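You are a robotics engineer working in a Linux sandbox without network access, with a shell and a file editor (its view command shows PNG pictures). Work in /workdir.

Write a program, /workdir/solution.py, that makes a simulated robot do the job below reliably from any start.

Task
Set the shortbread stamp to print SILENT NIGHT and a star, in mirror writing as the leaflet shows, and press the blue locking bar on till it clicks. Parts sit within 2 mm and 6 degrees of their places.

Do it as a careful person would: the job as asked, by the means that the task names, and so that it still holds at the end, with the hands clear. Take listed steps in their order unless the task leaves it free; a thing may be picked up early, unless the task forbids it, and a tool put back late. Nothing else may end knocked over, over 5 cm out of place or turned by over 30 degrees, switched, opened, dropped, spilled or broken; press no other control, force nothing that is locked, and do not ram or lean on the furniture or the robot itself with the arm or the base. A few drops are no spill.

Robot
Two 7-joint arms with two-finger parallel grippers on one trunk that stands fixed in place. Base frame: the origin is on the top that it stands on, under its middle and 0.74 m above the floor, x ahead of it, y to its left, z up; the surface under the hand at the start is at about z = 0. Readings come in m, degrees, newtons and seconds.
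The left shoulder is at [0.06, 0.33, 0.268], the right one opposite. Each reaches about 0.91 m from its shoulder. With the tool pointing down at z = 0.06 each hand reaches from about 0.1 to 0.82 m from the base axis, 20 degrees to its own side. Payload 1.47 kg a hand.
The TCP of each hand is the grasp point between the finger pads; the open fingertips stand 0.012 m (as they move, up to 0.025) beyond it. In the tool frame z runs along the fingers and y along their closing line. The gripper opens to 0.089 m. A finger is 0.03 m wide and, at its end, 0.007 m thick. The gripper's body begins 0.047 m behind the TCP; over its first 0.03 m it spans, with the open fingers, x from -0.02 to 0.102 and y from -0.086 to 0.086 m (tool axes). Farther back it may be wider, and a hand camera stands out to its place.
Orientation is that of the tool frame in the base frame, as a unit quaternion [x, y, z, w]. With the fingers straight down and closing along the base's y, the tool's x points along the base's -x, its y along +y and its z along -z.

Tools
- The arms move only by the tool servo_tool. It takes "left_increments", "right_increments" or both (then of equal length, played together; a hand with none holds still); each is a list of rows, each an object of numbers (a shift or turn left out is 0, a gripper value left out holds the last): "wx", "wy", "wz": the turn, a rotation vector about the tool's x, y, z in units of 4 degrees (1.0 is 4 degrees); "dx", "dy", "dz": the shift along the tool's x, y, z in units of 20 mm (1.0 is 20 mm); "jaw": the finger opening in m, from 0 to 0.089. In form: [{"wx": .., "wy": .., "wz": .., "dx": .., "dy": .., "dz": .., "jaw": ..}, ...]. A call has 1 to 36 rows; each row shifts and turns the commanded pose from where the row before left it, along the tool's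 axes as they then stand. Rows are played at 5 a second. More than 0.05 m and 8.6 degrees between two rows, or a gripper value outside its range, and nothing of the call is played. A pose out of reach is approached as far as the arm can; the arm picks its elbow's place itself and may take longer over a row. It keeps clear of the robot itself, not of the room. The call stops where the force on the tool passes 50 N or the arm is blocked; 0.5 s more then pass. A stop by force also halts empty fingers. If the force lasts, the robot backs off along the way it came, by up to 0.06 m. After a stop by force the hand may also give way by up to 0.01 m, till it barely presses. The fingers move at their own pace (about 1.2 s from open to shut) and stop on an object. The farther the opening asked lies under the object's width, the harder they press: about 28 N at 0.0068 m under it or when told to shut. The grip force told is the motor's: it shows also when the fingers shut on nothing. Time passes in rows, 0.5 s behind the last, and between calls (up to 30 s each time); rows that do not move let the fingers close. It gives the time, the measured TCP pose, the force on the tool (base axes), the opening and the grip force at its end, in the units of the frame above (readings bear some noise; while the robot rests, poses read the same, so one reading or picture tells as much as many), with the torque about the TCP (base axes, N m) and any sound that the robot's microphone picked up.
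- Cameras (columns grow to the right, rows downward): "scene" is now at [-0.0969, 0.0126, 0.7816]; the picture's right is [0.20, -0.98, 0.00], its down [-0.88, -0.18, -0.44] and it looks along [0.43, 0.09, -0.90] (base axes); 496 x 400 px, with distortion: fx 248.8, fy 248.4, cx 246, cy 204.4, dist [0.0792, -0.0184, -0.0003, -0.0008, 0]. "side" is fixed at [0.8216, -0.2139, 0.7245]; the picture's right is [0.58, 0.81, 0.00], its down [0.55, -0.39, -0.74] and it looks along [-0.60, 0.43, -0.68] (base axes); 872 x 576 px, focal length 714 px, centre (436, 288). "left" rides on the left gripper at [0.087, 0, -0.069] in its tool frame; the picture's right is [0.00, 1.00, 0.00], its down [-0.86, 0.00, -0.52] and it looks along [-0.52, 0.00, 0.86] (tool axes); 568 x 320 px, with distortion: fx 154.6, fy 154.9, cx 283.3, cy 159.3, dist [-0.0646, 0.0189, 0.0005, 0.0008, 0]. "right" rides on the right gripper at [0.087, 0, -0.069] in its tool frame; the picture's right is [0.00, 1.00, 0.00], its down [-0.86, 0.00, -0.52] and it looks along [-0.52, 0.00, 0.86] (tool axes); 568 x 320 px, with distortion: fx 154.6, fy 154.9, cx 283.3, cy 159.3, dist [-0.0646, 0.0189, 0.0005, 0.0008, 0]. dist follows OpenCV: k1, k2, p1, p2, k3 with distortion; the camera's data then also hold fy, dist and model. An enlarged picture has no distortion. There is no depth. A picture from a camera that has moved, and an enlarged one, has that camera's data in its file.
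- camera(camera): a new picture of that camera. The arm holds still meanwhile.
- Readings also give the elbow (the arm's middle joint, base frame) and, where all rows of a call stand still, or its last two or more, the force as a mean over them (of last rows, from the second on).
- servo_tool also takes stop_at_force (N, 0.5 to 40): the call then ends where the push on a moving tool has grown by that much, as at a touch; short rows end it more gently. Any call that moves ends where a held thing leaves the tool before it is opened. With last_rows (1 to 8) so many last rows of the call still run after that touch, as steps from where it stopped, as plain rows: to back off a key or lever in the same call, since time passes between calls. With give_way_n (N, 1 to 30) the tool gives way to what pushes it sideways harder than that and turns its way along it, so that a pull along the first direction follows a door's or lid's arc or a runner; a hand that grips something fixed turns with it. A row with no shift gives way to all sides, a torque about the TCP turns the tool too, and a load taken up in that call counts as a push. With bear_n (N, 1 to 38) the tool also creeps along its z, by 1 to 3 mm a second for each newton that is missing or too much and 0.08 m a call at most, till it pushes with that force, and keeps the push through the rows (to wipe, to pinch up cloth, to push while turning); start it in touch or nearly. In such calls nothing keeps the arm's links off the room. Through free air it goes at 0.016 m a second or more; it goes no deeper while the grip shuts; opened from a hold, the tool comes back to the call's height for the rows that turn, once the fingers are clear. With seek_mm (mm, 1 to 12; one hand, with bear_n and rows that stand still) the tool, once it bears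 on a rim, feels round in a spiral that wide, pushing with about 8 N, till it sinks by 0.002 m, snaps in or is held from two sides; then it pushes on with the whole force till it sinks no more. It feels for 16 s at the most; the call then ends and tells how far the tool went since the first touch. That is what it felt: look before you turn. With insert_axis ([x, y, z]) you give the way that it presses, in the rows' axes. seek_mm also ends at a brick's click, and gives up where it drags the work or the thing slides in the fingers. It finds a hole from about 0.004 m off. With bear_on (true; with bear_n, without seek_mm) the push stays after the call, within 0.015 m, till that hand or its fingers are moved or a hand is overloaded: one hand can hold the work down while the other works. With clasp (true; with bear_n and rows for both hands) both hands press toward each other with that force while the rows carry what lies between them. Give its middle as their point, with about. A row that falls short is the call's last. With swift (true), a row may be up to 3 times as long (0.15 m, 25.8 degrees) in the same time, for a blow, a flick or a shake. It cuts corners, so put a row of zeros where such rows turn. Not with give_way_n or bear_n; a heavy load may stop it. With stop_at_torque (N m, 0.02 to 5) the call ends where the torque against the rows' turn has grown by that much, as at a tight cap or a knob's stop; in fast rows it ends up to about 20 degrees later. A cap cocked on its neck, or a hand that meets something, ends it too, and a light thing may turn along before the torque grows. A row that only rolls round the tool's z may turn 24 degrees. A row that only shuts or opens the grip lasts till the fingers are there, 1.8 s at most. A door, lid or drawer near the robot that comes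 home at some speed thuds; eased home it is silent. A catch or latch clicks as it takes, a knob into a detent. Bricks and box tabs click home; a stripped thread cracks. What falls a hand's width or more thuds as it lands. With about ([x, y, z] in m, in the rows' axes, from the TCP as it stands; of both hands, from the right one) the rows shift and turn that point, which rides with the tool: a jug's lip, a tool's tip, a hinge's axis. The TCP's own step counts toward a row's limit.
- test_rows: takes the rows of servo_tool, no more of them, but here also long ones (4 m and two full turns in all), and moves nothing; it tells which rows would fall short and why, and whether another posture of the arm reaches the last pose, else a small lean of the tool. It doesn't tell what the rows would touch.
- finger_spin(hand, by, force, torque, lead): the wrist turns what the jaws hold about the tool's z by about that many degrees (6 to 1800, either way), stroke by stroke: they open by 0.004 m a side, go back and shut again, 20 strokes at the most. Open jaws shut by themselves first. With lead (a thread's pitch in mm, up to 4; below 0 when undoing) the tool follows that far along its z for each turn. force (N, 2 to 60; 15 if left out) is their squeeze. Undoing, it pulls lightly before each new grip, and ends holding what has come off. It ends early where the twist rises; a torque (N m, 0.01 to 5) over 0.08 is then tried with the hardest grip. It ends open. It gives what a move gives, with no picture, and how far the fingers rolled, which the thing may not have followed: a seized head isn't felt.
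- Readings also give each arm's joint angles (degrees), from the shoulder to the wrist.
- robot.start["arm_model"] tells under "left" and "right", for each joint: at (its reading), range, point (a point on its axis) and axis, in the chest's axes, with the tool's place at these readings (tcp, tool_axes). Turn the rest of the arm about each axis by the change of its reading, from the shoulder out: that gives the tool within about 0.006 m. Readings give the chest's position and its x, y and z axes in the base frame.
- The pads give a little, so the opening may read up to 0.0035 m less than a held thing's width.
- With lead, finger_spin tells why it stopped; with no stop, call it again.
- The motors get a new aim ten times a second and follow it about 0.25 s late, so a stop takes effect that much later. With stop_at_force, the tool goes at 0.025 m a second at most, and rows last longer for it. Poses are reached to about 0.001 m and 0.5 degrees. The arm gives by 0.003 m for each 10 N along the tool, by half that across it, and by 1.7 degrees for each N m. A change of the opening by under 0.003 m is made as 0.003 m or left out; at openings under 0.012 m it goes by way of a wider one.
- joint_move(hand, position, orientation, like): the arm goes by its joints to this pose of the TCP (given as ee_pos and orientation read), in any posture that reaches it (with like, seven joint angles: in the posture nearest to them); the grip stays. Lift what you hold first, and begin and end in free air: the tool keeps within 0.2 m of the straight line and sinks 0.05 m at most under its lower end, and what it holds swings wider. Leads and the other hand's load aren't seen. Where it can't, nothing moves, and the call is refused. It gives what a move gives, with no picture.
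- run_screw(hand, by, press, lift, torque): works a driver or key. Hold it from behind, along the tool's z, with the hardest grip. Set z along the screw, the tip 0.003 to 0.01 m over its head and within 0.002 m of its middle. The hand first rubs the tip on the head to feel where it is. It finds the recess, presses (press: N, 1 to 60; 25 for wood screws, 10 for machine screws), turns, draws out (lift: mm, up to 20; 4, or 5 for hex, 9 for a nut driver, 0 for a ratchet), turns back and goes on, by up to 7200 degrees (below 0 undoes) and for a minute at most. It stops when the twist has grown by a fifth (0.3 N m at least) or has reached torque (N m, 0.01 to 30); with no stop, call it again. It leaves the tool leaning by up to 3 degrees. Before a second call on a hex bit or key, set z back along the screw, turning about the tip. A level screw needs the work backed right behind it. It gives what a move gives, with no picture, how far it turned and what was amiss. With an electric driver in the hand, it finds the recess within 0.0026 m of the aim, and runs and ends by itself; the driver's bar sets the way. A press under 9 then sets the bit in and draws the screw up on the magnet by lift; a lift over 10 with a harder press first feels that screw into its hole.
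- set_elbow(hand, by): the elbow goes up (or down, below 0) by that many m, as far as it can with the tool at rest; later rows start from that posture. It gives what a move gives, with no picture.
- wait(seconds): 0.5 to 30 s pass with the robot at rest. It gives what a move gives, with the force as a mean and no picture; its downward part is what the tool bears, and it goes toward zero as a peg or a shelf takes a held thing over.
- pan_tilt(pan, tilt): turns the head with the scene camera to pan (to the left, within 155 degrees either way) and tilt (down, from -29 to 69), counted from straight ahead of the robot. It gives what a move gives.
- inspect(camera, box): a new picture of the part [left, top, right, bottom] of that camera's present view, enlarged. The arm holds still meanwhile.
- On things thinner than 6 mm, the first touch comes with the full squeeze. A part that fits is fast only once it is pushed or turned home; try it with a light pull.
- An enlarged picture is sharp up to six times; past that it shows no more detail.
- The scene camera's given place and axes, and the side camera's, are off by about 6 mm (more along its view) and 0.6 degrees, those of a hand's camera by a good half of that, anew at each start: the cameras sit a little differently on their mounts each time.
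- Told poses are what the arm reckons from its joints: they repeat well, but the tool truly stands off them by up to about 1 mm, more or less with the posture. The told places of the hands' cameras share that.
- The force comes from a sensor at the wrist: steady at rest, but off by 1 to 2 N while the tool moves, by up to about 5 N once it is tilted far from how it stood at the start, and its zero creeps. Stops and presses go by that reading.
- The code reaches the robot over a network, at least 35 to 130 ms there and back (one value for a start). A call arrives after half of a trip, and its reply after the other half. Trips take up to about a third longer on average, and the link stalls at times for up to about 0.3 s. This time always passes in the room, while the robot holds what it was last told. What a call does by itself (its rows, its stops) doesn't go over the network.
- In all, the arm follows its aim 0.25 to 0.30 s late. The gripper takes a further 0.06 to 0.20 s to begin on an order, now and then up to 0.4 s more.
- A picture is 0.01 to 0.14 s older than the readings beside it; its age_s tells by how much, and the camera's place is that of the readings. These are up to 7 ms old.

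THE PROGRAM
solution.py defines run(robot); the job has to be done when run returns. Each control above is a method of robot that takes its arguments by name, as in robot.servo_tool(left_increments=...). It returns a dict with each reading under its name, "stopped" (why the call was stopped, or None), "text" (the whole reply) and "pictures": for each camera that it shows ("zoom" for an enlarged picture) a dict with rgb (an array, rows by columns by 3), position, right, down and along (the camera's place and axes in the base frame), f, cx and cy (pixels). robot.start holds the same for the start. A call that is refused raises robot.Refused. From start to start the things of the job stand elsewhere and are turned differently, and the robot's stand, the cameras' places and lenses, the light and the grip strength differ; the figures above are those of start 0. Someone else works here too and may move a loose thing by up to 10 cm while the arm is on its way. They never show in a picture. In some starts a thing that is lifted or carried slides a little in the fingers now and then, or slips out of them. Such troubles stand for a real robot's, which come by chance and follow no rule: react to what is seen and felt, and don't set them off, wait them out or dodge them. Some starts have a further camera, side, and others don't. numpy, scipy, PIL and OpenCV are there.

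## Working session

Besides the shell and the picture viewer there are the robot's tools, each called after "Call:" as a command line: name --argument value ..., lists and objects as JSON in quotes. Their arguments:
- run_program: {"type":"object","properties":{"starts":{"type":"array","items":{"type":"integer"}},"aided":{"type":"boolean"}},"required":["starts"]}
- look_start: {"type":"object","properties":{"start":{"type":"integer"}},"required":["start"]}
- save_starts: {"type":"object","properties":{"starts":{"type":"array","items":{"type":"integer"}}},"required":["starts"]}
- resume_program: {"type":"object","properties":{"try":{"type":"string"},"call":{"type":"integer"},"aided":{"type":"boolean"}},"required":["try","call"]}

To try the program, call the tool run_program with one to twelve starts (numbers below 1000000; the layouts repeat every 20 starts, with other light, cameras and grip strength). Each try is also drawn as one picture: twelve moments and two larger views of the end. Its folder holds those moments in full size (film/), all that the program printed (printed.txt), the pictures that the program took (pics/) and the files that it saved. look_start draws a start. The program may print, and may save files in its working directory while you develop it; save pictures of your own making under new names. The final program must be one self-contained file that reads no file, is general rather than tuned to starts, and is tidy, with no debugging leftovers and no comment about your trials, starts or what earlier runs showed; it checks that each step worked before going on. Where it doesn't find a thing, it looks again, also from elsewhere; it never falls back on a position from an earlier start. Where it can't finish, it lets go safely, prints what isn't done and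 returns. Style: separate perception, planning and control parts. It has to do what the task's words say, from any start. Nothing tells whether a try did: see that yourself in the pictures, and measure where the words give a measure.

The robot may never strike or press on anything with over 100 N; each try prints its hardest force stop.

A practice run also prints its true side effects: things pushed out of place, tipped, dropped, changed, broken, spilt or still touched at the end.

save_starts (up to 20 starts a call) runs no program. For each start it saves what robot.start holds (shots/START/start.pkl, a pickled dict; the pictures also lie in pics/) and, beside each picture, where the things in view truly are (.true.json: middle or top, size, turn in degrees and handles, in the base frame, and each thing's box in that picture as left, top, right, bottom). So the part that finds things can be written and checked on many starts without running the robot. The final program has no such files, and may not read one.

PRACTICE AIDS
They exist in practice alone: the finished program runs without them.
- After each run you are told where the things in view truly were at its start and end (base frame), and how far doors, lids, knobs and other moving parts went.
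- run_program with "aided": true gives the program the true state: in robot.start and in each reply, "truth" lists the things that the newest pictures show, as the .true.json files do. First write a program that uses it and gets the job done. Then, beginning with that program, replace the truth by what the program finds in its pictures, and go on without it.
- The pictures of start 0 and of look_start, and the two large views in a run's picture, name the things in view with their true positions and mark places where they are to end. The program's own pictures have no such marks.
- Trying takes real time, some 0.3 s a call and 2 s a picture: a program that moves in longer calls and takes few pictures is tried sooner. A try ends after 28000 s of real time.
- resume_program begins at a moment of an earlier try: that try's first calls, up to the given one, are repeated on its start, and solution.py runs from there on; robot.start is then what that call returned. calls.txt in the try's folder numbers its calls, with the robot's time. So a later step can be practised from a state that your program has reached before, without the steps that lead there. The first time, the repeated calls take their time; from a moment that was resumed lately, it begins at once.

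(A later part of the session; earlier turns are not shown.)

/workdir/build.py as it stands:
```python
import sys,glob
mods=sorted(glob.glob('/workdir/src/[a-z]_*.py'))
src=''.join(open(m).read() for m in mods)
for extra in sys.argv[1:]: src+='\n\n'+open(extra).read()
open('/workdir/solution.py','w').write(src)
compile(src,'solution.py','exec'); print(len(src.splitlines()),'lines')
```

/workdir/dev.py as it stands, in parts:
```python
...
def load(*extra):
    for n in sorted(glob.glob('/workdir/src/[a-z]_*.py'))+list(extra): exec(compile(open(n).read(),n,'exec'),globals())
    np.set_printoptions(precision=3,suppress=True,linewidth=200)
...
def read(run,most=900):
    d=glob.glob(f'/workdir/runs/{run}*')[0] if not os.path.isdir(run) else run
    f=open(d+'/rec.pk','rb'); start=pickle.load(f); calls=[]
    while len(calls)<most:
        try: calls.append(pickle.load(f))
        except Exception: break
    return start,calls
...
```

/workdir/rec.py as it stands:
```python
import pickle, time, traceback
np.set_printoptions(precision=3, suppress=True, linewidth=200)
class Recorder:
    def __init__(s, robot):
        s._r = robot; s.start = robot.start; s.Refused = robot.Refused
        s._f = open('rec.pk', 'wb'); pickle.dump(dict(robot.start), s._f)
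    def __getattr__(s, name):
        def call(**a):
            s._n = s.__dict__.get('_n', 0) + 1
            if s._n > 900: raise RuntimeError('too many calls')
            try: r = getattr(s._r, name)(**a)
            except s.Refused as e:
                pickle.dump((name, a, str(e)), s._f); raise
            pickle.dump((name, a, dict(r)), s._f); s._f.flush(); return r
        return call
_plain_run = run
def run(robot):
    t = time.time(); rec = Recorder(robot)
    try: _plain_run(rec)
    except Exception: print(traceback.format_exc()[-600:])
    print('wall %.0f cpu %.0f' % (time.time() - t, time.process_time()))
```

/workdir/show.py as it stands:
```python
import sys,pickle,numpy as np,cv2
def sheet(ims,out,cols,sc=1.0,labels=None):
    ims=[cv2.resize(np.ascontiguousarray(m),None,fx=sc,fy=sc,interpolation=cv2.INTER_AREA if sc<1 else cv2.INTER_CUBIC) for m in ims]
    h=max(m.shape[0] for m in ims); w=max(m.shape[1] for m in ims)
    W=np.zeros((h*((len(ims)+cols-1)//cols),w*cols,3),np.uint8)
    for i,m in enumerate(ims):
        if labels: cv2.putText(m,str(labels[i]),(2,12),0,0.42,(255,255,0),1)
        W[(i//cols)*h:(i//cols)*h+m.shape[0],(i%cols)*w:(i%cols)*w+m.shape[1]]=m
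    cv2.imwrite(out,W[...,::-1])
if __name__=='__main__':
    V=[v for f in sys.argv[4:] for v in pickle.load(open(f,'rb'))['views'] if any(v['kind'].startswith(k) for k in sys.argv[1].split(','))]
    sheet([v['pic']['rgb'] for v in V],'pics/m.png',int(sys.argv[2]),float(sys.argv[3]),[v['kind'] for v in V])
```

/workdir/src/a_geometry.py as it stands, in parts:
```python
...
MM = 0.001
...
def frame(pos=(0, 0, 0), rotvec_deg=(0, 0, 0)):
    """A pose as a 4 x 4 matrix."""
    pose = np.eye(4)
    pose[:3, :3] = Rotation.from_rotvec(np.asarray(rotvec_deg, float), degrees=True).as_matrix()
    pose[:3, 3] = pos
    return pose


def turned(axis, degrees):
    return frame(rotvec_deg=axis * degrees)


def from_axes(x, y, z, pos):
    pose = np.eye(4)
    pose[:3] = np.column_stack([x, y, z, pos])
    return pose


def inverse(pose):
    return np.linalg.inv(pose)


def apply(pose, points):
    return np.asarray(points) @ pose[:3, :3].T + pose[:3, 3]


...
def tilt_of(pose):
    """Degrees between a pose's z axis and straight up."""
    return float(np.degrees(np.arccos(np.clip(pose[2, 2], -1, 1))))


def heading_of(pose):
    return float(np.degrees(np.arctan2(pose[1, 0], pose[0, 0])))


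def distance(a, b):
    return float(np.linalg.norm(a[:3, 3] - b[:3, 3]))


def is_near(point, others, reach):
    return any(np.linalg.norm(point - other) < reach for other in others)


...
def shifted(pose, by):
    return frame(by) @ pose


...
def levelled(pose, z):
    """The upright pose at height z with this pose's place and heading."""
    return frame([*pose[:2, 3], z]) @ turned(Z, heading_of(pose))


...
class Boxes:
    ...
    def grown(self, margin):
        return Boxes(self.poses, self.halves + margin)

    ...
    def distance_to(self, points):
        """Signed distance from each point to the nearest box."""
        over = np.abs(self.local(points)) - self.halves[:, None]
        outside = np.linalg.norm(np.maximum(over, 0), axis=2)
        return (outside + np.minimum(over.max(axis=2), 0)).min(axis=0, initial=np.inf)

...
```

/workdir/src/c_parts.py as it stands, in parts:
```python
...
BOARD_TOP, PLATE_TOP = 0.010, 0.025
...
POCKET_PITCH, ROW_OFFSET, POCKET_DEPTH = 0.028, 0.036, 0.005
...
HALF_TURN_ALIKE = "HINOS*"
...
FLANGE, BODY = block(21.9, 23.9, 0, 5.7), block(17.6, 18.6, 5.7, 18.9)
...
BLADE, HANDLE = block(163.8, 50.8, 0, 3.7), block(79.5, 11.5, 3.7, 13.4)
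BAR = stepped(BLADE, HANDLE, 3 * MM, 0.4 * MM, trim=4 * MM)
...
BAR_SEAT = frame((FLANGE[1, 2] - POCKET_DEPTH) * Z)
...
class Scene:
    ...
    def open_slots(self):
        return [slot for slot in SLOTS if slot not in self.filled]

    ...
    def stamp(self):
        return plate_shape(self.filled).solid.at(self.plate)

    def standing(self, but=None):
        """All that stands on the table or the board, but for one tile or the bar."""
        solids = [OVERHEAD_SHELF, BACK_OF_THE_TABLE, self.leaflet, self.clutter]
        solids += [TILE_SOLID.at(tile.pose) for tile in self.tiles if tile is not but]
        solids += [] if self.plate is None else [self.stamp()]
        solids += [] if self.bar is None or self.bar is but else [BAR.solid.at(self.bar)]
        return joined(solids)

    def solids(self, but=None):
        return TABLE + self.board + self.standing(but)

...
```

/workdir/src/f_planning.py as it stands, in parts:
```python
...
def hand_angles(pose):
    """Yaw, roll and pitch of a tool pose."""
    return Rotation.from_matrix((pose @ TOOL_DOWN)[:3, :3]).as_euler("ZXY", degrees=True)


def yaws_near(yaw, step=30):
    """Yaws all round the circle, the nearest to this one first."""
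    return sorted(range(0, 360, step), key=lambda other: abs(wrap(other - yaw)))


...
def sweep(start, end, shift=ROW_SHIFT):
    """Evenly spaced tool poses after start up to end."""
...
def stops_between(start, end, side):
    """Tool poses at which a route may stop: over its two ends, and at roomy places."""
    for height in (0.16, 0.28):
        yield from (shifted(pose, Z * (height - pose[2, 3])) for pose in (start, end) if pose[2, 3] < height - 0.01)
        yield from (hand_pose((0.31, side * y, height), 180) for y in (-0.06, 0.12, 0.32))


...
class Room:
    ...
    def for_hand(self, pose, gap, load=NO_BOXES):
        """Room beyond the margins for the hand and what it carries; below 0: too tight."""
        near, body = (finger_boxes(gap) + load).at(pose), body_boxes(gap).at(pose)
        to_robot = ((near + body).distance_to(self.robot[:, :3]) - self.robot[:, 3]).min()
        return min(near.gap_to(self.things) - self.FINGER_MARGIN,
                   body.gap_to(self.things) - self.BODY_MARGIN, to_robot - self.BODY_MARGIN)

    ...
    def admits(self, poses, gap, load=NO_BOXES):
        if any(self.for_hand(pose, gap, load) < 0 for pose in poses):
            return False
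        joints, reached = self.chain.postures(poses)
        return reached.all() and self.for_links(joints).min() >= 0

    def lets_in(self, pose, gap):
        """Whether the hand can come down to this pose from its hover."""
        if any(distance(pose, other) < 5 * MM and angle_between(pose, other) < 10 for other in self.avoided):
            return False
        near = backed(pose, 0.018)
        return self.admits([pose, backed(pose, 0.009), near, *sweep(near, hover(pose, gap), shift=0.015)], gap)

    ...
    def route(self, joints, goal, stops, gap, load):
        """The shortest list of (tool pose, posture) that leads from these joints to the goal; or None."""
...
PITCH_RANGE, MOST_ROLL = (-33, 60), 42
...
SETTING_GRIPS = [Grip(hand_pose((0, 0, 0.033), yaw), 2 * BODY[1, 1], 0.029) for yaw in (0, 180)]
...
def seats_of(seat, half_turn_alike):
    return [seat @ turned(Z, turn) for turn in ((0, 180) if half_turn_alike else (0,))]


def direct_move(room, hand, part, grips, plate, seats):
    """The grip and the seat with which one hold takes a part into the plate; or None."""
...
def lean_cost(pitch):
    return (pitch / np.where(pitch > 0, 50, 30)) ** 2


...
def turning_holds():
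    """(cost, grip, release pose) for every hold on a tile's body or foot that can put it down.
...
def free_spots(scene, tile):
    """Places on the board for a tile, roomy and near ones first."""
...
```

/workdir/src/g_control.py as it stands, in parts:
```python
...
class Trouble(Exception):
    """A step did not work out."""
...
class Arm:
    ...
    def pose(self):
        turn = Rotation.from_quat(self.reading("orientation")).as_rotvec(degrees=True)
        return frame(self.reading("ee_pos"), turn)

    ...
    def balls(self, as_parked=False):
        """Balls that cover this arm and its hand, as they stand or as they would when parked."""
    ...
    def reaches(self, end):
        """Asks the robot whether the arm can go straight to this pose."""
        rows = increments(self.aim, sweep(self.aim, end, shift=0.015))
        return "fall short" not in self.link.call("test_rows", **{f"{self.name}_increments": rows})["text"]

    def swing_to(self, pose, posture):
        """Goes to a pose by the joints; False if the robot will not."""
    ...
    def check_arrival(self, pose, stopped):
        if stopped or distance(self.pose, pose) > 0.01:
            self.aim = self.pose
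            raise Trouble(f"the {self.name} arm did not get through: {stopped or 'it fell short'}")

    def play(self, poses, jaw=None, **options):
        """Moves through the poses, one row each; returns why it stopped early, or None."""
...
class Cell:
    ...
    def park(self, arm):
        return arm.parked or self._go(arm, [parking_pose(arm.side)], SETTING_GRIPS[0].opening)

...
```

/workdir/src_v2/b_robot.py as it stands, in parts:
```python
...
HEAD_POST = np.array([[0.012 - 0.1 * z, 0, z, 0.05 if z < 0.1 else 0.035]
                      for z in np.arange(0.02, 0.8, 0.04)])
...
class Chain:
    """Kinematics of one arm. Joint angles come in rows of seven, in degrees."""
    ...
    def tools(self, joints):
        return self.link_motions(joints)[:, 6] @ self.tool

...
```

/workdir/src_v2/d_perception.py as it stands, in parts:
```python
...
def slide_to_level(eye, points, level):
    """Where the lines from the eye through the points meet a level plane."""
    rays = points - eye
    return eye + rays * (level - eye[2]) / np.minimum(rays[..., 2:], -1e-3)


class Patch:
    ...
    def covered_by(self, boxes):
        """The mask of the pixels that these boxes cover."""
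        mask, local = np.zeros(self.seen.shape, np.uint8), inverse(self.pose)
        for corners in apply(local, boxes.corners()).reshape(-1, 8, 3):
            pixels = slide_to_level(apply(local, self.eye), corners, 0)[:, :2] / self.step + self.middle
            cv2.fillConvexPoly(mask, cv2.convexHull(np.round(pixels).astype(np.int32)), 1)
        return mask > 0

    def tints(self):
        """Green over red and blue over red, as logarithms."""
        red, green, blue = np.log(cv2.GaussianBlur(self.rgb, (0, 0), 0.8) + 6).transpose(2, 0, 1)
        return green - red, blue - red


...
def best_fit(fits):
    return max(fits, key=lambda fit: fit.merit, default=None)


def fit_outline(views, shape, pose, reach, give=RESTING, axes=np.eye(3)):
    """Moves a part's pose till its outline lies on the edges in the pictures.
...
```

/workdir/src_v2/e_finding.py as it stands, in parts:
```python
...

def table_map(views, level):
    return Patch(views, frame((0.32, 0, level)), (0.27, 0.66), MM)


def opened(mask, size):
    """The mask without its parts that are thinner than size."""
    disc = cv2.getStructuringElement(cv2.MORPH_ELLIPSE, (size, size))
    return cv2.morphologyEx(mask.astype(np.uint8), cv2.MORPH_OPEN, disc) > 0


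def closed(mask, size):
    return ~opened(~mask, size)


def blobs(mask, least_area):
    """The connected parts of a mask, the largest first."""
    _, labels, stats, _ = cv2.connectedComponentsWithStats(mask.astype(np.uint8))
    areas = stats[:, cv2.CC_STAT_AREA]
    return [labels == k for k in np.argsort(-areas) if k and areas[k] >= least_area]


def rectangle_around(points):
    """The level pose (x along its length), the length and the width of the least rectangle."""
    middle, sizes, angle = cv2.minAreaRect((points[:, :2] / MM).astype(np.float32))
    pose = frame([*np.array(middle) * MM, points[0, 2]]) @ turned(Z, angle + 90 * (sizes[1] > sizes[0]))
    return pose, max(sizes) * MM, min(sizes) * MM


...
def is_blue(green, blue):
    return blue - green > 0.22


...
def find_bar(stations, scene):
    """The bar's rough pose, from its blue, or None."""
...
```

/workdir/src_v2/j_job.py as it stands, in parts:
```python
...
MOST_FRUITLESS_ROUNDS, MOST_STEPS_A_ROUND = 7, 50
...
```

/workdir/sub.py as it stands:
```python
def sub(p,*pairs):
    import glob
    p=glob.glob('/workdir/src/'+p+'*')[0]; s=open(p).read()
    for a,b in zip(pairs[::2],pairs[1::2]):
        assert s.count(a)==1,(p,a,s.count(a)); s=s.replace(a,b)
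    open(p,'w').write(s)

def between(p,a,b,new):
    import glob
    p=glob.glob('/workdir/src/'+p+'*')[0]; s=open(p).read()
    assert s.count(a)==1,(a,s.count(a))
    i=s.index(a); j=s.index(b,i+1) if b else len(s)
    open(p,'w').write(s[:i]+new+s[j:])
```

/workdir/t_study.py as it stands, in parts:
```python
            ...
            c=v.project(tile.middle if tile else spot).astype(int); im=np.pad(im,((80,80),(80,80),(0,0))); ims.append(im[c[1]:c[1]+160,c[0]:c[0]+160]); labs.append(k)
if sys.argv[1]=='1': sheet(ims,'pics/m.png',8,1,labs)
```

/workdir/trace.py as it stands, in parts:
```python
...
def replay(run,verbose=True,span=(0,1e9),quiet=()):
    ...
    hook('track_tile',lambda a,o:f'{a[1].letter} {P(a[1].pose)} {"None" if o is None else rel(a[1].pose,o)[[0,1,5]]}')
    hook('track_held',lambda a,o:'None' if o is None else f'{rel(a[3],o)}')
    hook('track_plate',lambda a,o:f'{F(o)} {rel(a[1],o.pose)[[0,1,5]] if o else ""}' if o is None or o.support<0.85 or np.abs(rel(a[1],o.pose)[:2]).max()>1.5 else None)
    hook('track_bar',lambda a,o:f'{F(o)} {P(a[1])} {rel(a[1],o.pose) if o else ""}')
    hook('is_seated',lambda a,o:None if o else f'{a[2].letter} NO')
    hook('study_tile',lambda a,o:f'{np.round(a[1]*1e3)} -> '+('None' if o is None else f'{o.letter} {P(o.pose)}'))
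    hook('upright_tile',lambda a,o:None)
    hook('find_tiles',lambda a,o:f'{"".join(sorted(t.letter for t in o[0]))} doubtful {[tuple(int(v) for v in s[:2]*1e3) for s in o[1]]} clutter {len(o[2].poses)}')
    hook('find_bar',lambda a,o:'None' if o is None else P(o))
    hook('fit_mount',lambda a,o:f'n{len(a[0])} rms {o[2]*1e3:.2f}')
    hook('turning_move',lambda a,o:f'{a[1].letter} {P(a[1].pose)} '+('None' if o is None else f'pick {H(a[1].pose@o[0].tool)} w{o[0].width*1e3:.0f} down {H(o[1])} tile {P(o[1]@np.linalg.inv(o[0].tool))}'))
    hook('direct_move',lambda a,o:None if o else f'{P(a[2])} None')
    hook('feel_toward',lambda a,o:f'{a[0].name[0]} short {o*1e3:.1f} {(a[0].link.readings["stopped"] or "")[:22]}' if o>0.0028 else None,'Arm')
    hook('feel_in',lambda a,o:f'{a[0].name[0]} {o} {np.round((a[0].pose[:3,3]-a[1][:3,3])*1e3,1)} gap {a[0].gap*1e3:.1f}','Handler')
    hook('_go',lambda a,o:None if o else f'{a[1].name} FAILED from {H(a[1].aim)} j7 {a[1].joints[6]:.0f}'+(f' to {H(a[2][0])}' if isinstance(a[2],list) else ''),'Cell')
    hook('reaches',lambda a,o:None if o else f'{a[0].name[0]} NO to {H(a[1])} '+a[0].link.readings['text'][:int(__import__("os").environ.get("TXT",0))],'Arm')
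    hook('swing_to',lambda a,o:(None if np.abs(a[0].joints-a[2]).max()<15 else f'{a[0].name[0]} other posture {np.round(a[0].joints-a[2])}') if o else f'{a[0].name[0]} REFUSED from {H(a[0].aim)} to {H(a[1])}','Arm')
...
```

```bash
cd /workdir; cat > t.py <<'EOF'
import dev; dev.load(); from dev import *
def H(T): return '(%.0f %.0f %.0f | y%.0f r%.0f p%.0f)'%(*T[:3,3]*1e3,*hand_angles(T))
rows=[]
for run in ('016_start17','014_start17','014_start9','013_start17','013_start14','014_start18','014_start0'):
    s,c=read(run,600); last=s
    chest=from_axes(*np.array(s["chest axes"],float),s["chest position"])
    ch={h:Chain(s['arm_model'][h],chest) for h in('left','right')}
    for k,(n,a,r) in enumerate(c):
        if n=='joint_move':
            h=a['hand']; j=np.array(a['like']); load=last[h+'_gripper_force']>5
            J=np.linspace(last[h+'_joint angles'],j,25); b=ch[h].balls(J); T=ch[h].tools(J)
            g=np.linalg.norm(b[:,:,None,:3]-HEAD_POST[:,:3],axis=-1)-b[:,:,None,3]-HEAD_POST[:,3]
            i=np.unravel_index(g.argmin(),g.shape)
            P=T[:,:3,3]; col=np.linalg.norm(P[:,:2]-ch[h].shoulder[:2],axis=1).min()
            up=T[:,2,:3]; dev_=np.degrees(np.arccos(np.clip(up@up[0],-1,1))); 
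            dip=min(P[0,2],P[-1,2])-P[:,2].min()
            rows.append((isinstance(r,str),load,g.min()*1e3,col*1e3,dev_.max(),dev_.max()-dev_[-1],dip*1e3,run,k,i[1],np.round(b[i[0],i[1],:3]*1e3),H(T[-1])))
        if isinstance(r,dict) and 'left_ee_pos' in r: last=r
def show(r): print('REF' if r[0] else 'ok ','load' if r[1] else '    ','post %.0f col %.0f tilt %.0f over %.0f dip %.0f'%r[2:7],*r[7:])
for r in sorted(rows,key=lambda r:r[2])[:24]: show(r)
print()
L=[r for r in rows if r[1]]
for key in (lambda r:r[3],lambda r:-r[5],lambda r:-r[6]):
    for r in sorted(L,key=key)[:6]: show(r)
    print()
for r in rows:
    if r[0] and 'start9' in r[7]: show(r)
EOF
python3 t.py
```

```text
ok       post 9 col 150 tilt 49 over 0 dip 3 016_start17 196 17 [ 51.  55. 306.] (154 213 135 | y-133 r0 p49)
ok       post 9 col 150 tilt 71 over 41 dip 2 016_start17 197 17 [ 49.  59. 302.] (376 -74 155 | y35 r-0 p19)
ok       post 14 col 208 tilt 62 over 0 dip 32 016_start17 75 16 [ 78. -12. 335.] (179 -159 144 | y122 r22 p53)
ok       post 14 col 207 tilt 37 over 0 dip 1 016_start17 76 16 [ 78. -13. 334.] (258 -245 144 | y76 r0 p22)
ok       post 15 col 384 tilt 25 over 0 dip 0 014_start9 29 15 [ 55.  61. 388.] (222 -61 189 | y90 r-0 p-5)
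ok       post 16 col 385 tilt 20 over 0 dip 0 014_start9 27 15 [ 60.  55. 391.] (147 -45 170 | y160 r0 p20)
ok       post 17 col 312 tilt 51 over 30 dip 6 016_start17 169 17 [ 51.  67. 314.] (220 62 159 | y175 r-0 p50)
ok       post 18 col 306 tilt 77 over 0 dip 8 016_start17 170 17 [ 41.  78. 309.] (377 241 141 | y19 r-0 p-27)
ok       post 21 col 371 tilt 25 over 0 dip 0 014_start18 29 17 [ 75.  -2. 390.] (225 -46 189 | y90 r-0 p-5)
ok       post 21 col 371 tilt 20 over 0 dip 0 014_start18 27 17 [ 75.  -2. 390.] (150 -29 170 | y160 r0 p20)
REF load post 22 col 259 tilt 71 over 0 dip 1 014_start17 171 17 [ 88.  28. 215.] (264 129 98 | y-150 r-0 p60)
REF load post 22 col 281 tilt 71 over 0 dip 0 014_start17 182 17 [ 88.  28. 215.] (264 129 98 | y-150 r-0 p60)
ok       post 23 col 317 tilt 2 over 1 dip 0 016_start17 60 16 [ 75. -54. 321.] (235 -38 116 | y157 r-0 p42)
ok       post 23 col 340 tilt 42 over 0 dip 0 016_start17 61 16 [ 75. -55. 321.] (310 60 160 | y180 r-0 p0)
ok       post 26 col 454 tilt 20 over 0 dip 0 014_start0 10 16 [ 85. -21. 377.] (172 110 169 | y-140 r-0 p20)
REF load post 27 col 256 tilt 71 over 0 dip 28 014_start17 172 17 [ 88.  28. 277.] (264 129 160 | y-150 r-0 p60)
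REF load post 27 col 255 tilt 71 over 0 dip 28 014_start17 174 17 [ 88.  28. 277.] (264 129 160 | y-150 r-0 p60)
REF load post 27 col 263 tilt 60 over 0 dip 31 014_start17 177 17 [ 88.  28. 277.] (264 129 160 | y-150 r-0 p60)
REF load post 27 col 230 tilt 60 over 0 dip 22 014_start17 180 17 [ 88.  28. 277.] (264 129 160 | y-150 r-0 p60)
ok       post 27 col 453 tilt 25 over 0 dip 0 014_start0 12 16 [ 86. -23. 377.] (232 150 189 | y-90 r0 p-5)
ok       post 27 col 287 tilt 25 over 0 dip 0 014_start18 12 17 [ 65. -56. 390.] (224 -67 189 | y-90 r-0 p-5)
ok       post 27 col 287 tilt 20 over 0 dip 0 014_start18 10 17 [ 65. -56. 390.] (145 -56 169 | y-180 r-0 p20)
ok       post 29 col 274 tilt 25 over 0 dip 0 014_start9 12 17 [ 59. -67. 390.] (220 -79 189 | y-90 r0 p-5)
ok       post 30 col 407 tilt 20 over 0 dip 0 013_start14 11 16 [ 81. -46. 387.] (158 65 170 | y-140 r-0 p20)

ok  load post 208 col 139 tilt 10 over 0 dip 0 014_start9 342 5 [ -48. -312.  540.] (316 -364 100 | y150 r-0 p-20)
ok  load post 232 col 162 tilt 10 over 0 dip 0 014_start17 406 6 [ -16. -335.  556.] (323 -310 99 | y-180 r-0 p-5)
ok  load post 173 col 167 tilt 17 over 0 dip 0 014_start9 133 15 [146. 197. 362.] (259 201 99 | y30 r0 p35)
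ok  load post 153 col 169 tilt 0 over 0 dip 0 014_start18 285 15 [122. 192. 349.] (300 204 96 | y-90 r0 p15)
REF load post 89 col 170 tilt 72 over 0 dip 0 014_start9 303 5 [ -20. -193.  514.] (329 -326 92 | y60 r0 p45)
ok  load post 51 col 170 tilt 72 over 0 dip 0 014_start9 305 5 [ -32. -155.  484.] (329 -326 92 | y60 r0 p45)

ok  load post 107 col 274 tilt 1 over 1 dip 0 014_start0 172 8 [158. -76. 481.] (274 227 93 | y-151 r-0 p0)
ok  load post 109 col 327 tilt 1 over 1 dip 0 014_start0 136 6 [181. -69. 345.] (310 -120 160 | y180 r-0 p0)
ok  load post 116 col 274 tilt 0 over 0 dip 0 014_start18 165 15 [168.  72. 349.] (253 -32 93 | y151 r0 p0)
ok  load post 82 col 320 tilt 0 over 0 dip 0 014_start17 118 15 [121.  92. 340.] (182 35 93 | y3 r-0 p-0)
ok  load post 127 col 418 tilt 0 over 0 dip 0 014_start18 133 9 [172.  87. 502.] (267 -122 94 | y-29 r-0 p-0)
ok  load post 116 col 243 tilt 0 over 0 dip 0 014_start17 451 15 [180.  16. 340.] (246 -36 93 | y4 r-0 p-0)

REF load post 38 col 272 tilt 60 over 0 dip 32 014_start17 188 15 [ 48.  98. 422.] (264 129 280 | y-150 r-0 p60)
REF load post 27 col 263 tilt 60 over 0 dip 31 014_start17 177 17 [ 88.  28. 277.] (264 129 160 | y-150 r-0 p60)
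REF load post 38 col 263 tilt 71 over 0 dip 30 014_start17 183 15 [ 48.  98. 422.] (264 129 280 | y-150 r-0 p60)
REF load post 38 col 263 tilt 71 over 0 dip 30 014_start17 185 15 [ 48.  98. 422.] (264 129 280 | y-150 r-0 p60)
REF load post 27 col 255 tilt 71 over 0 dip 28 014_start17 174 17 [ 88.  28. 277.] (264 129 160 | y-150 r-0 p60)
REF load post 27 col 256 tilt 71 over 0 dip 28 014_start17 172 17 [ 88.  28. 277.] (264 129 160 | y-150 r-0 p60)

REF load post 89 col 170 tilt 72 over 0 dip 0 014_start9 303 5 [ -20. -193.  514.] (329 -326 92 | y60 r0 p45)
```

```bash
cd /workdir; cat > t.py <<'EOF'
from sub import sub,between
between('g_','''    @staticmethod
    def _swing(''','    def park(self','''    @staticmethod
    def _swing(arm, room, goal):
        def gets_to(pose, posture):
            if arm.swing_to(pose, posture):
                return True
            straight = room.admits(sweep(arm.aim, pose), arm.gap, arm.load_boxes) and arm.reaches(pose)
            if straight:
                arm.move(pose)
            return straight

        stops = list(stops_between(arm.aim, goal, arm.side))
        while route := room.route(arm.joints, goal, stops, arm.gap, arm.load_boxes):
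            refused = next((pose for pose, posture in route if not gets_to(pose, posture)), None)
            if refused is None or refused is goal:
                return refused is None
            stops = [stop for stop in stops if stop is not refused]
        return False

''')
sub('g_','sweep(self.aim, end, shift=0.015))\n        return "fall','sweep(self.aim, end, shift=0.03))\n        return "fall',
'''        self.check_arrival(poses[-1], self.play(poses + poses[-1:]))
''','''        stopped = self.play(poses + poses[-1:])
        if not stopped and distance(self.pose, poses[-1]) > 5 * MM:
            self.aim = self.pose
            stopped = self.play(sweep(self.aim, poses[-1], 0.01) + poses[-1:])
        self.check_arrival(poses[-1], stopped)
''')
between('f_','def free_spots','def tiles_to_turn','''def free_spots(scene, tile):
    """Other places on the board for a tile, roomy and near ones first."""
    x, y = np.meshgrid(np.arange(0.18, 0.41, 0.01), np.arange(-0.55, 0.55, 0.01))
    spots = np.column_stack([x.ravel(), y.ravel(), np.full(x.size, BOARD_TOP)])
    spots = spots[scene.board.grown(np.array([-0.035, -0.035, 0.01])).distance_to(spots) < 0]
    room = scene.standing(but=tile).distance_to(spots + 8 * MM * Z)
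    cost = np.linalg.norm(spots - tile.middle, axis=1) + np.abs(spots[:, 0] - 0.3) - 8 * np.minimum(room, 0.05)
    taken = [tile.pose[:3, 3]] * tile.upright
    for k in np.argsort(cost):
        if room[k] > 0.024 and not is_near(spots[k], taken, 0.035):
            taken.append(spots[k])
            yield spots[k]


def setting_holds(rooms, scene, tile):
    """The (room, grip) pairs by which a tile can go into its next slot, or into any if it is unread."""
    slots = [slot for slot in scene.open_slots() if tile.letter in (slot.letter, None)]
    seats = [seat for slot in slots[:None if tile.letter is None else 1] for seat in slot.seats]
    return [(room, grip) for room, grip in itertools.product(rooms, SETTING_GRIPS)
            if any(room.lets_in(scene.plate @ seat @ grip.tool, grip.opening) for seat in seats)]


def is_handy(pose, holds):
    """Whether one of these holds can take a tile that stands at about this pose."""
    return any(room.admits([pose @ turned(Z, turn) @ grip.tool for turn in (-8, 8)], grip.opening)
               and room.lets_in(pose @ grip.tool, grip.opening) for room, grip in holds)


''')
between('f_','def seats_of','def direct_move','')
between('f_','def turning_move',None,'''def possible_picks(room, tile):
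    """The holds that can take this tile, as (grip, release pose), the best first."""
    holds = turning_holds()
    picks = tile.pose @ np.array([grip.tool for _, grip, _ in holds])
    pitch = np.degrees(np.arctan2(picks[:, 2, 0], -picks[:, 2, 2]))
    roll = np.degrees(np.arcsin(picks[:, 2, 1]))
    costs = np.array([cost for cost, _, _ in holds]) + lean_cost(pitch) + (roll / 30) ** 2
    possible = np.flatnonzero((pitch >= PITCH_RANGE[0]) & (pitch <= PITCH_RANGE[1]) & (np.abs(roll) < MOST_ROLL))
    for k in possible[np.argsort(costs[possible])]:
        _, grip, release = holds[k]
        if room.for_hand(picks[k], grip.opening) > 0.7 * MM and room.lets_in(picks[k], grip.opening):
            yield grip, release


def turning_move(room, tile, spots, next_holds):
    """The grip and the release pose that stand a tile at a spot, handy for one of the next holds; or None."""
    def serves(spot):
        return all(any(is_handy(frame(spot) @ turned(Z, yaw), holds) for yaw in (0, 90))
                   for holds in (next_holds, [(room, grip) for grip in SETTING_GRIPS]))

    picks = list(itertools.islice(possible_picks(room, tile), 1))
    spots = list(itertools.islice(filter(serves, spots), 6)) if picks else []
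    for grip, release in itertools.islice(possible_picks(room, tile), 12):
        for spot, yaw in itertools.product(spots, yaws_near(hand_angles(tile.pose @ grip.tool)[0])):
            down = frame(spot) @ turned(Z, yaw) @ release
            if room.lets_in(down, grip.opening) and is_handy(levelled(down @ inverse(grip.tool), BOARD_TOP), next_holds):
                return grip, down
    return None
''')
sub('c_','''        return frame(self.mouth - POCKET_DEPTH * Z)
''','''        return frame(self.mouth - POCKET_DEPTH * Z)

    @property
    def seats(self):
        """Every pose in which the tile prints right."""
        return [self.seat, self.seat @ turned(Z, 180)][:1 + (self.letter in HALF_TURN_ALIKE)]
''','BAR_SEAT = frame((FLANGE[1, 2] - POCKET_DEPTH) * Z)','BAR_SEATS = [frame((FLANGE[1, 2] - POCKET_DEPTH) * Z) @ turned(Z, turn) for turn in (0, 180)]')
sub('j_','MOST_FRUITLESS_ROUNDS, MOST_STEPS_A_ROUND = 7, 50','MOST_FRUITLESS_ROUNDS, MOST_FRUITLESS_STEPS = 7, 12',
'''                    seats = seats_of(slot.seat, slot.letter in HALF_TURN_ALIKE)
                    move = direct_move(room, arm.aim, tile.pose, SETTING_GRIPS, scene.plate, seats)
''','''                    move = direct_move(room, arm.aim, tile.pose, SETTING_GRIPS, scene.plate, slot.seats)
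''','seats_of(BAR_SEAT, True)','BAR_SEATS',
'''        for _ in range(MOST_STEPS_A_ROUND):
            slots = self.scene.open_slots()
''','''        fruitless = 0
        while not self.scene.locked:
            slots = self.scene.open_slots()
''','''            if self.scene.locked:
                return
        raise Trouble("the work is not getting on")
''','''            fruitless = fruitless + 1 if self.scene.open_slots() == slots else 0
            if fruitless > MOST_FRUITLESS_STEPS:
                raise Trouble("the work is not getting on")
''',
'''                room = self.cell.room(arm, self.scene.solids(but=tile))
                move = turning_move(room, tile, free_spots(self.scene, tile))
''','''                rooms = {each: self.cell.room(each, self.scene.solids(but=tile)) for each in self.cell.arms}
                next_holds = setting_holds(rooms.values(), self.scene, tile)
                move = turning_move(rooms[arm], tile, free_spots(self.scene, tile), next_holds)
''')
sub('h_','''        elif not is_near(spot, known, 0.022):''','''        elif not is_near(spot, known, 0.022) and scene.stamp().distance_to(spot[None])[0] > 0.012:''')
EOF
python3 t.py; python3 build.py rec.py; cat > t.py <<'EOF'
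import trace as T, numpy as np, dev, pickle
ns,LOG,_,r=T.replay('014_start17',False)
dev.load(); from dev import *
out=[(k,a,o) for n,k,a,o in LOG if n=='find_bar']
ims=[]
for k,(stations,scene),o in out:
    for views in stations:
        patch=ns['table_map'](views,BOARD_TOP+0.012)
        mask = patch.seen & is_blue(*patch.tints()) & ~patch.covered_by(scene.leaflet)
        print(k,o is None,np.round(patch.eye*1e3),[np.round(np.array(rectangle_around(patch.points[b])[1:])*1e3) for b in blobs(opened(closed(mask, 9), 15), 3000)[:3]])
        if o is None:
            im=np.clip(patch.rgb,0,255).astype('u1'); im[mask]=im[mask]//2+np.array([120,0,0],'u1'); ims.append(im[350:950,200:].transpose(1,0,2)[::-1,::-1])
sheet(ims,'pics/m.png',2,1.3)
EOF
python3 t.py
```

```text
2176 lines
39 False [299. -96. 517.] [array([162.,  50.])]
39 False [297.  96. 516.] [array([152.,  50.])]
215 True [298. 134. 517.] [array([113.,  50.])]
215 True [ 299. -138.  518.] [array([130.,  50.])]
266 False [298.  43. 517.] [array([162.,  50.])]
266 False [299. -48. 518.] [array([161.,  49.])]
340 False [298.  93. 517.] [array([152.,  50.])]
340 False [298. -99. 516.] [array([162.,  50.])]
399 True [298. 133. 517.] [array([114.,  50.])]
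399 True [ 298. -138.  517.] [array([129.,  50.])]
478 False [297.  43. 516.] [array([162.,  50.])]
478 False [298. -48. 517.] [array([162.,  50.])]
```

View /workdir/pics/m.png

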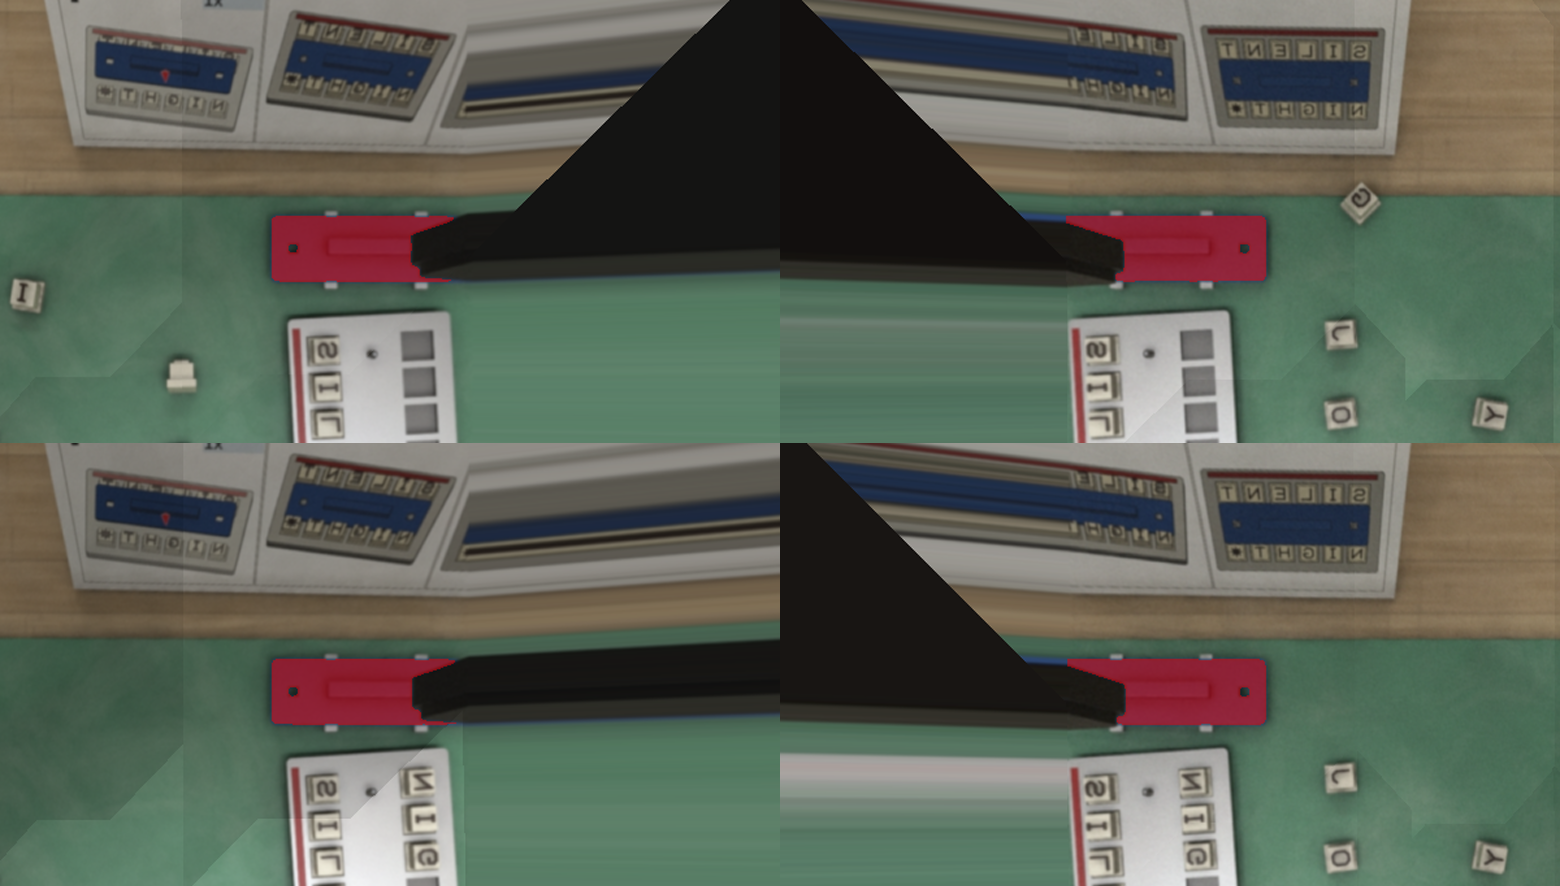

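```bash
cd /workdir; cat > t2.py <<'EOF'
from sub import sub,between
between('e_','def find_bar','def track_bar','''def find_bar(stations, scene):
    """The bar's rough pose, from its blue, or None."""
    patches, fits = [table_map(views, BOARD_TOP + 0.012) for views in stations], []
    masks = [patch.seen & is_blue(*patch.tints()) & ~patch.covered_by(scene.leaflet) for patch in patches]
    eye = np.mean([patch.eye for patch in patches], axis=0)
    for blob in blobs(opened(closed(np.any(masks, axis=0), 9), 15), 3000)[:3]:
        pose, length, width = rectangle_around(patches[0].points[blob])
        if 0.13 < length < 0.2 and width < 0.075:
            for z, along in itertools.product((0.012, 0.019, 0.026, 0.034, 0.042), (0, -5 * MM, 5 * MM)):
                top = slide_to_level(eye, apply(pose, along * X), z + BLADE[1, 2])
                guess = levelled(shifted(pose, top - pose[:3, 3]), z)
                fits.append(fit_outline(sum(stations, []), BAR, guess, 4 * MM, (1, 1, 4 * MM, 4, 4, 90)))
    return best_fit(fits).pose if fits else None


''')
sub('h_','(0.1, 0.14, 0.05)','(0.09, 0.05, 0.115)')
EOF
python3 t2.py; cat > t.py <<'EOF'
import trace as T, numpy as np, dev, pickle, time
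dev.load(); from dev import *
for run,top in (('014_start17',500),('014_start9',60),('014_start0',80)):
    ns,LOG,_,r=T.replay(run,False) if top>100 else (None,None,None,None)
    if LOG is None: continue
    for k,(stations,scene),o in [(k,a,o) for n,k,a,o in LOG if n=='find_bar']:
        t=time.time(); p=find_bar(stations,scene); print(k,np.round(p[:3,3]*1e3,1),round(heading_of(p),1),round(tilt_of(p),1),'%.1fs'%(time.time()-t))
EOF
python3 t.py; Q=direct_move timeout 400 python3 trace.py 014_start18 40 360 2>&1 | cut -c1-170 | head -100
```

```text
39 [401.   -1.6  10.5] 89.9 2.4 2.3s
215 [400.6  -1.8  13. ] 90.0 1.8 2.2s
266 [400.3  -1.7  15.1] 89.9 1.5 2.5s
340 [400.8  -1.9  11.7] 89.8 2.0 2.3s
399 [400.4  -2.3  13.3] 89.4 2.8 2.3s
478 [400.5  -2.   14.3] 89.8 1.4 2.5s
 40   64s find_bar (401 -49 12.4 | h90 t2)
 40   64s find_tiles *EHIIJLNNOSTTY doubtful [(431, -215)] clutter 2
 45   82s track_tile S (387 -312 10.0 | h176 t0) [-1.5 -0.1 -0.6]
 52   90s track_held [ 0.6 -0.6  0.   0.1 -0.4 -0.1]
 56   95s feel_in r True [ 0.2  0.6 -0.2] gap 18.8
 61  101s track_tile N (330 -340 10.0 | h9 t0) [ 1.4 -0.1 -0.1]
 68  109s track_held [-0.7 -0.3  0.3  0.   0.6  0. ]
 72  113s feel_toward r short 7.1 stopped in row 5 (righ
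 73  117s feel_in r True [-0.1  0.3  0.1] gap 18.8
 79  126s track_tile L (316 224 10.0 | h-9 t0) [-0.6 -0.   0.1]
 86  135s track_held [-0.1 -0.5 -3.4  0.  -1.1 -0. ]
 90  140s feel_in l True [ 0.6 -0.2 -1.6] gap 18.8
 95  146s track_tile I (326 182 10.0 | h111 t0) [-0.1  0.1  0.4]
102  154s track_held [ 0.3 -0.3 -0.4  0.  -0.  -0. ]
106  160s feel_in l True [-0.4 -0.2 -0.7] gap 18.8
111  166s track_tile E (310 138 10.0 | h-78 t0) [ 0.7 -0.3  0.5]
118  174s track_held [ 0.9 -0.1  0.1 -0.   0.3 -0. ]
122  178s feel_toward l short 6.5 stopped in row 5 (left
123  182s feel_in l True [-0.2  0.4 -0. ] gap 18.8
128  187s track_tile T (422 120 10.0 | h-62 t0) [ 0.   0.5 -0.3]
135  196s track_held [ 0.5  0.2 -1.4 -0.  -0.6 -0.1]
139  201s feel_in l True [-0.3 -0.2 -1. ] gap 18.8
144  206s track_tile I (393 180 10.0 | h53 t0) [-0.4 -0.2  0.2]
151  214s track_held [-0.6 -0.3 -0.3  0.  -0.3 -0.1]
155  220s feel_in l True [-0.1 -0.  -0.5] gap 18.8
160  227s track_tile H (208 101 10.0 | h131 t0) [-0.2  0.3 -0.2]
167  235s track_held [ 0.4 -0.3  0.   0.  -0.9 -0.1]
171  239s feel_toward l short 6.4 stopped in row 5 (left
172  243s feel_in l True [ 0.3  0.1 -0.1] gap 18.8
178  252s track_tile G (434 -216 10.0 | h64 t0) [0.7 0.3 0.4]
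185  259s track_held [-0.3 -0.3  0.3  0.   0.1  0. ]
189  264s feel_toward r short 6.8 stopped in row 5 (righ
191  271s feel_in r True [-0.1  0.6 -0.1] gap 18.8
199  283s track_tile N (262 -252 10.0 | h51 t0) [ 2.4  1.1 -0.5]
206  291s track_held [-0.1  0.1 -0.1 -0.   0.9 -0. ]
210  296s feel_toward l short 9.7 stopped in row 3 (left
214  309s feel_in l False [0.1 0.7 2.4] gap 18.8
216  311s track_held [ 0.3  0.7  0.3 -0.   0.4  0. ]
217  311s track_plate s0.89 n141 [ 2.4 -1.2 -0.2]
220  315s feel_toward l short 9.9 stopped in row 3 (left
224  329s feel_in l False [ 1.  -0.7  5.3] gap 18.8
226  330s track_held [ 0.7  0.3 -2.4 -0.  -5.9  0. ]
230  335s feel_toward l short 7.8 stopped in row 4 (left
234  349s feel_in l False [ 1.7 -1.   4.3] gap 18.8
235  350s >>> Trouble: the part would not go into its place.
238  356s feel_toward l short 3.4 stopped in row 9 (left
258  374s find_bar (401 -53 11.4 | h90 t2)
258  374s find_tiles *JNOTY doubtful [] clutter 3
263  390s track_tile N (261 -251 10.0 | h51 t0) [ 2.2  1.2 -0.2]
270  398s track_held [-0.8 -0.1 -0.2 -0.  -4.1 -0.1]
274  403s feel_toward l short 4.9 stopped in row 7 (left
275  406s feel_in l True [-0.  -0.6  0.3] gap 18.8
278  409s turning_move T (183 213 10.0 | h-169 t0) pick (183 214 46 | y-79 r-0 p15) w18 down (300 211 46 | y-90 r0 p15) tile (300 210 10.0 | h-180 t0)
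280  415s track_tile T (183 213 10.0 | h-169 t0) [ 0.6 -0.4 -0.3]
294  433s track_tile T (300 210 10.0 | h180 t0) [-0.7  0.3  0. ]
301  441s track_held [ 0.6 -0.6 -0.1 -0.  -0.5  0.1]
305  447s feel_in l True [0.2 0.1 0.3] gap 18.8
308  450s turning_move * (205 -361 10.0 | h153 t0) pick (217 -367 42 | y153 r0 p-15) w19 down (319 -365 46 | y150 r0 p-5) tile (312 -361 11.9 | h150 t10)
311  456s track_tile * (205 -361 10.0 | h153 t0) None
311  456s >>> Trouble: a tile is not where it was.
331  470s find_bar (401 -50 14.6 | h90 t1)
331  470s find_tiles *JOY doubtful [] clutter 3
331  470s turning_move * (231 -292 10.0 | h150 t0) pick (233 -294 45 | y-30 r-0 p15) w19 down (302 -251 45 | y-30 r0 p15) tile (300 -250 10.0 | h150 t0)
332  479s >>> Trouble: the left arm did not get through: stopped (left hand): the arm was blocked; the commanded pose is now the measured one.
350  495s find_bar (400 -49 15.2 | h90 t2)
350  495s find_tiles *JOY doubtful [] clutter 2
350  495s turning_move * (231 -292 10.0 | h-30 t0) pick (233 -293 45 | y-30 r-0 p15) w19 down (302 -251 45 | y-30 r0 p15) tile (300 -250 10.0 | h-30 t0)
352  510s track_tile * (231 -292 10.0 | h-30 t0) [0.3 0.4 0.2]
355  513s feel_toward r short 3.6 
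355  513s >>> Trouble: the fingers did not get hold of the part.
356  514s >>> Trouble: the right arm did not get through: it fell short.
358  517s >>> Trouble: the right arm did not get through: it fell short.
diverged 358: joint_move vs servo_tool
```

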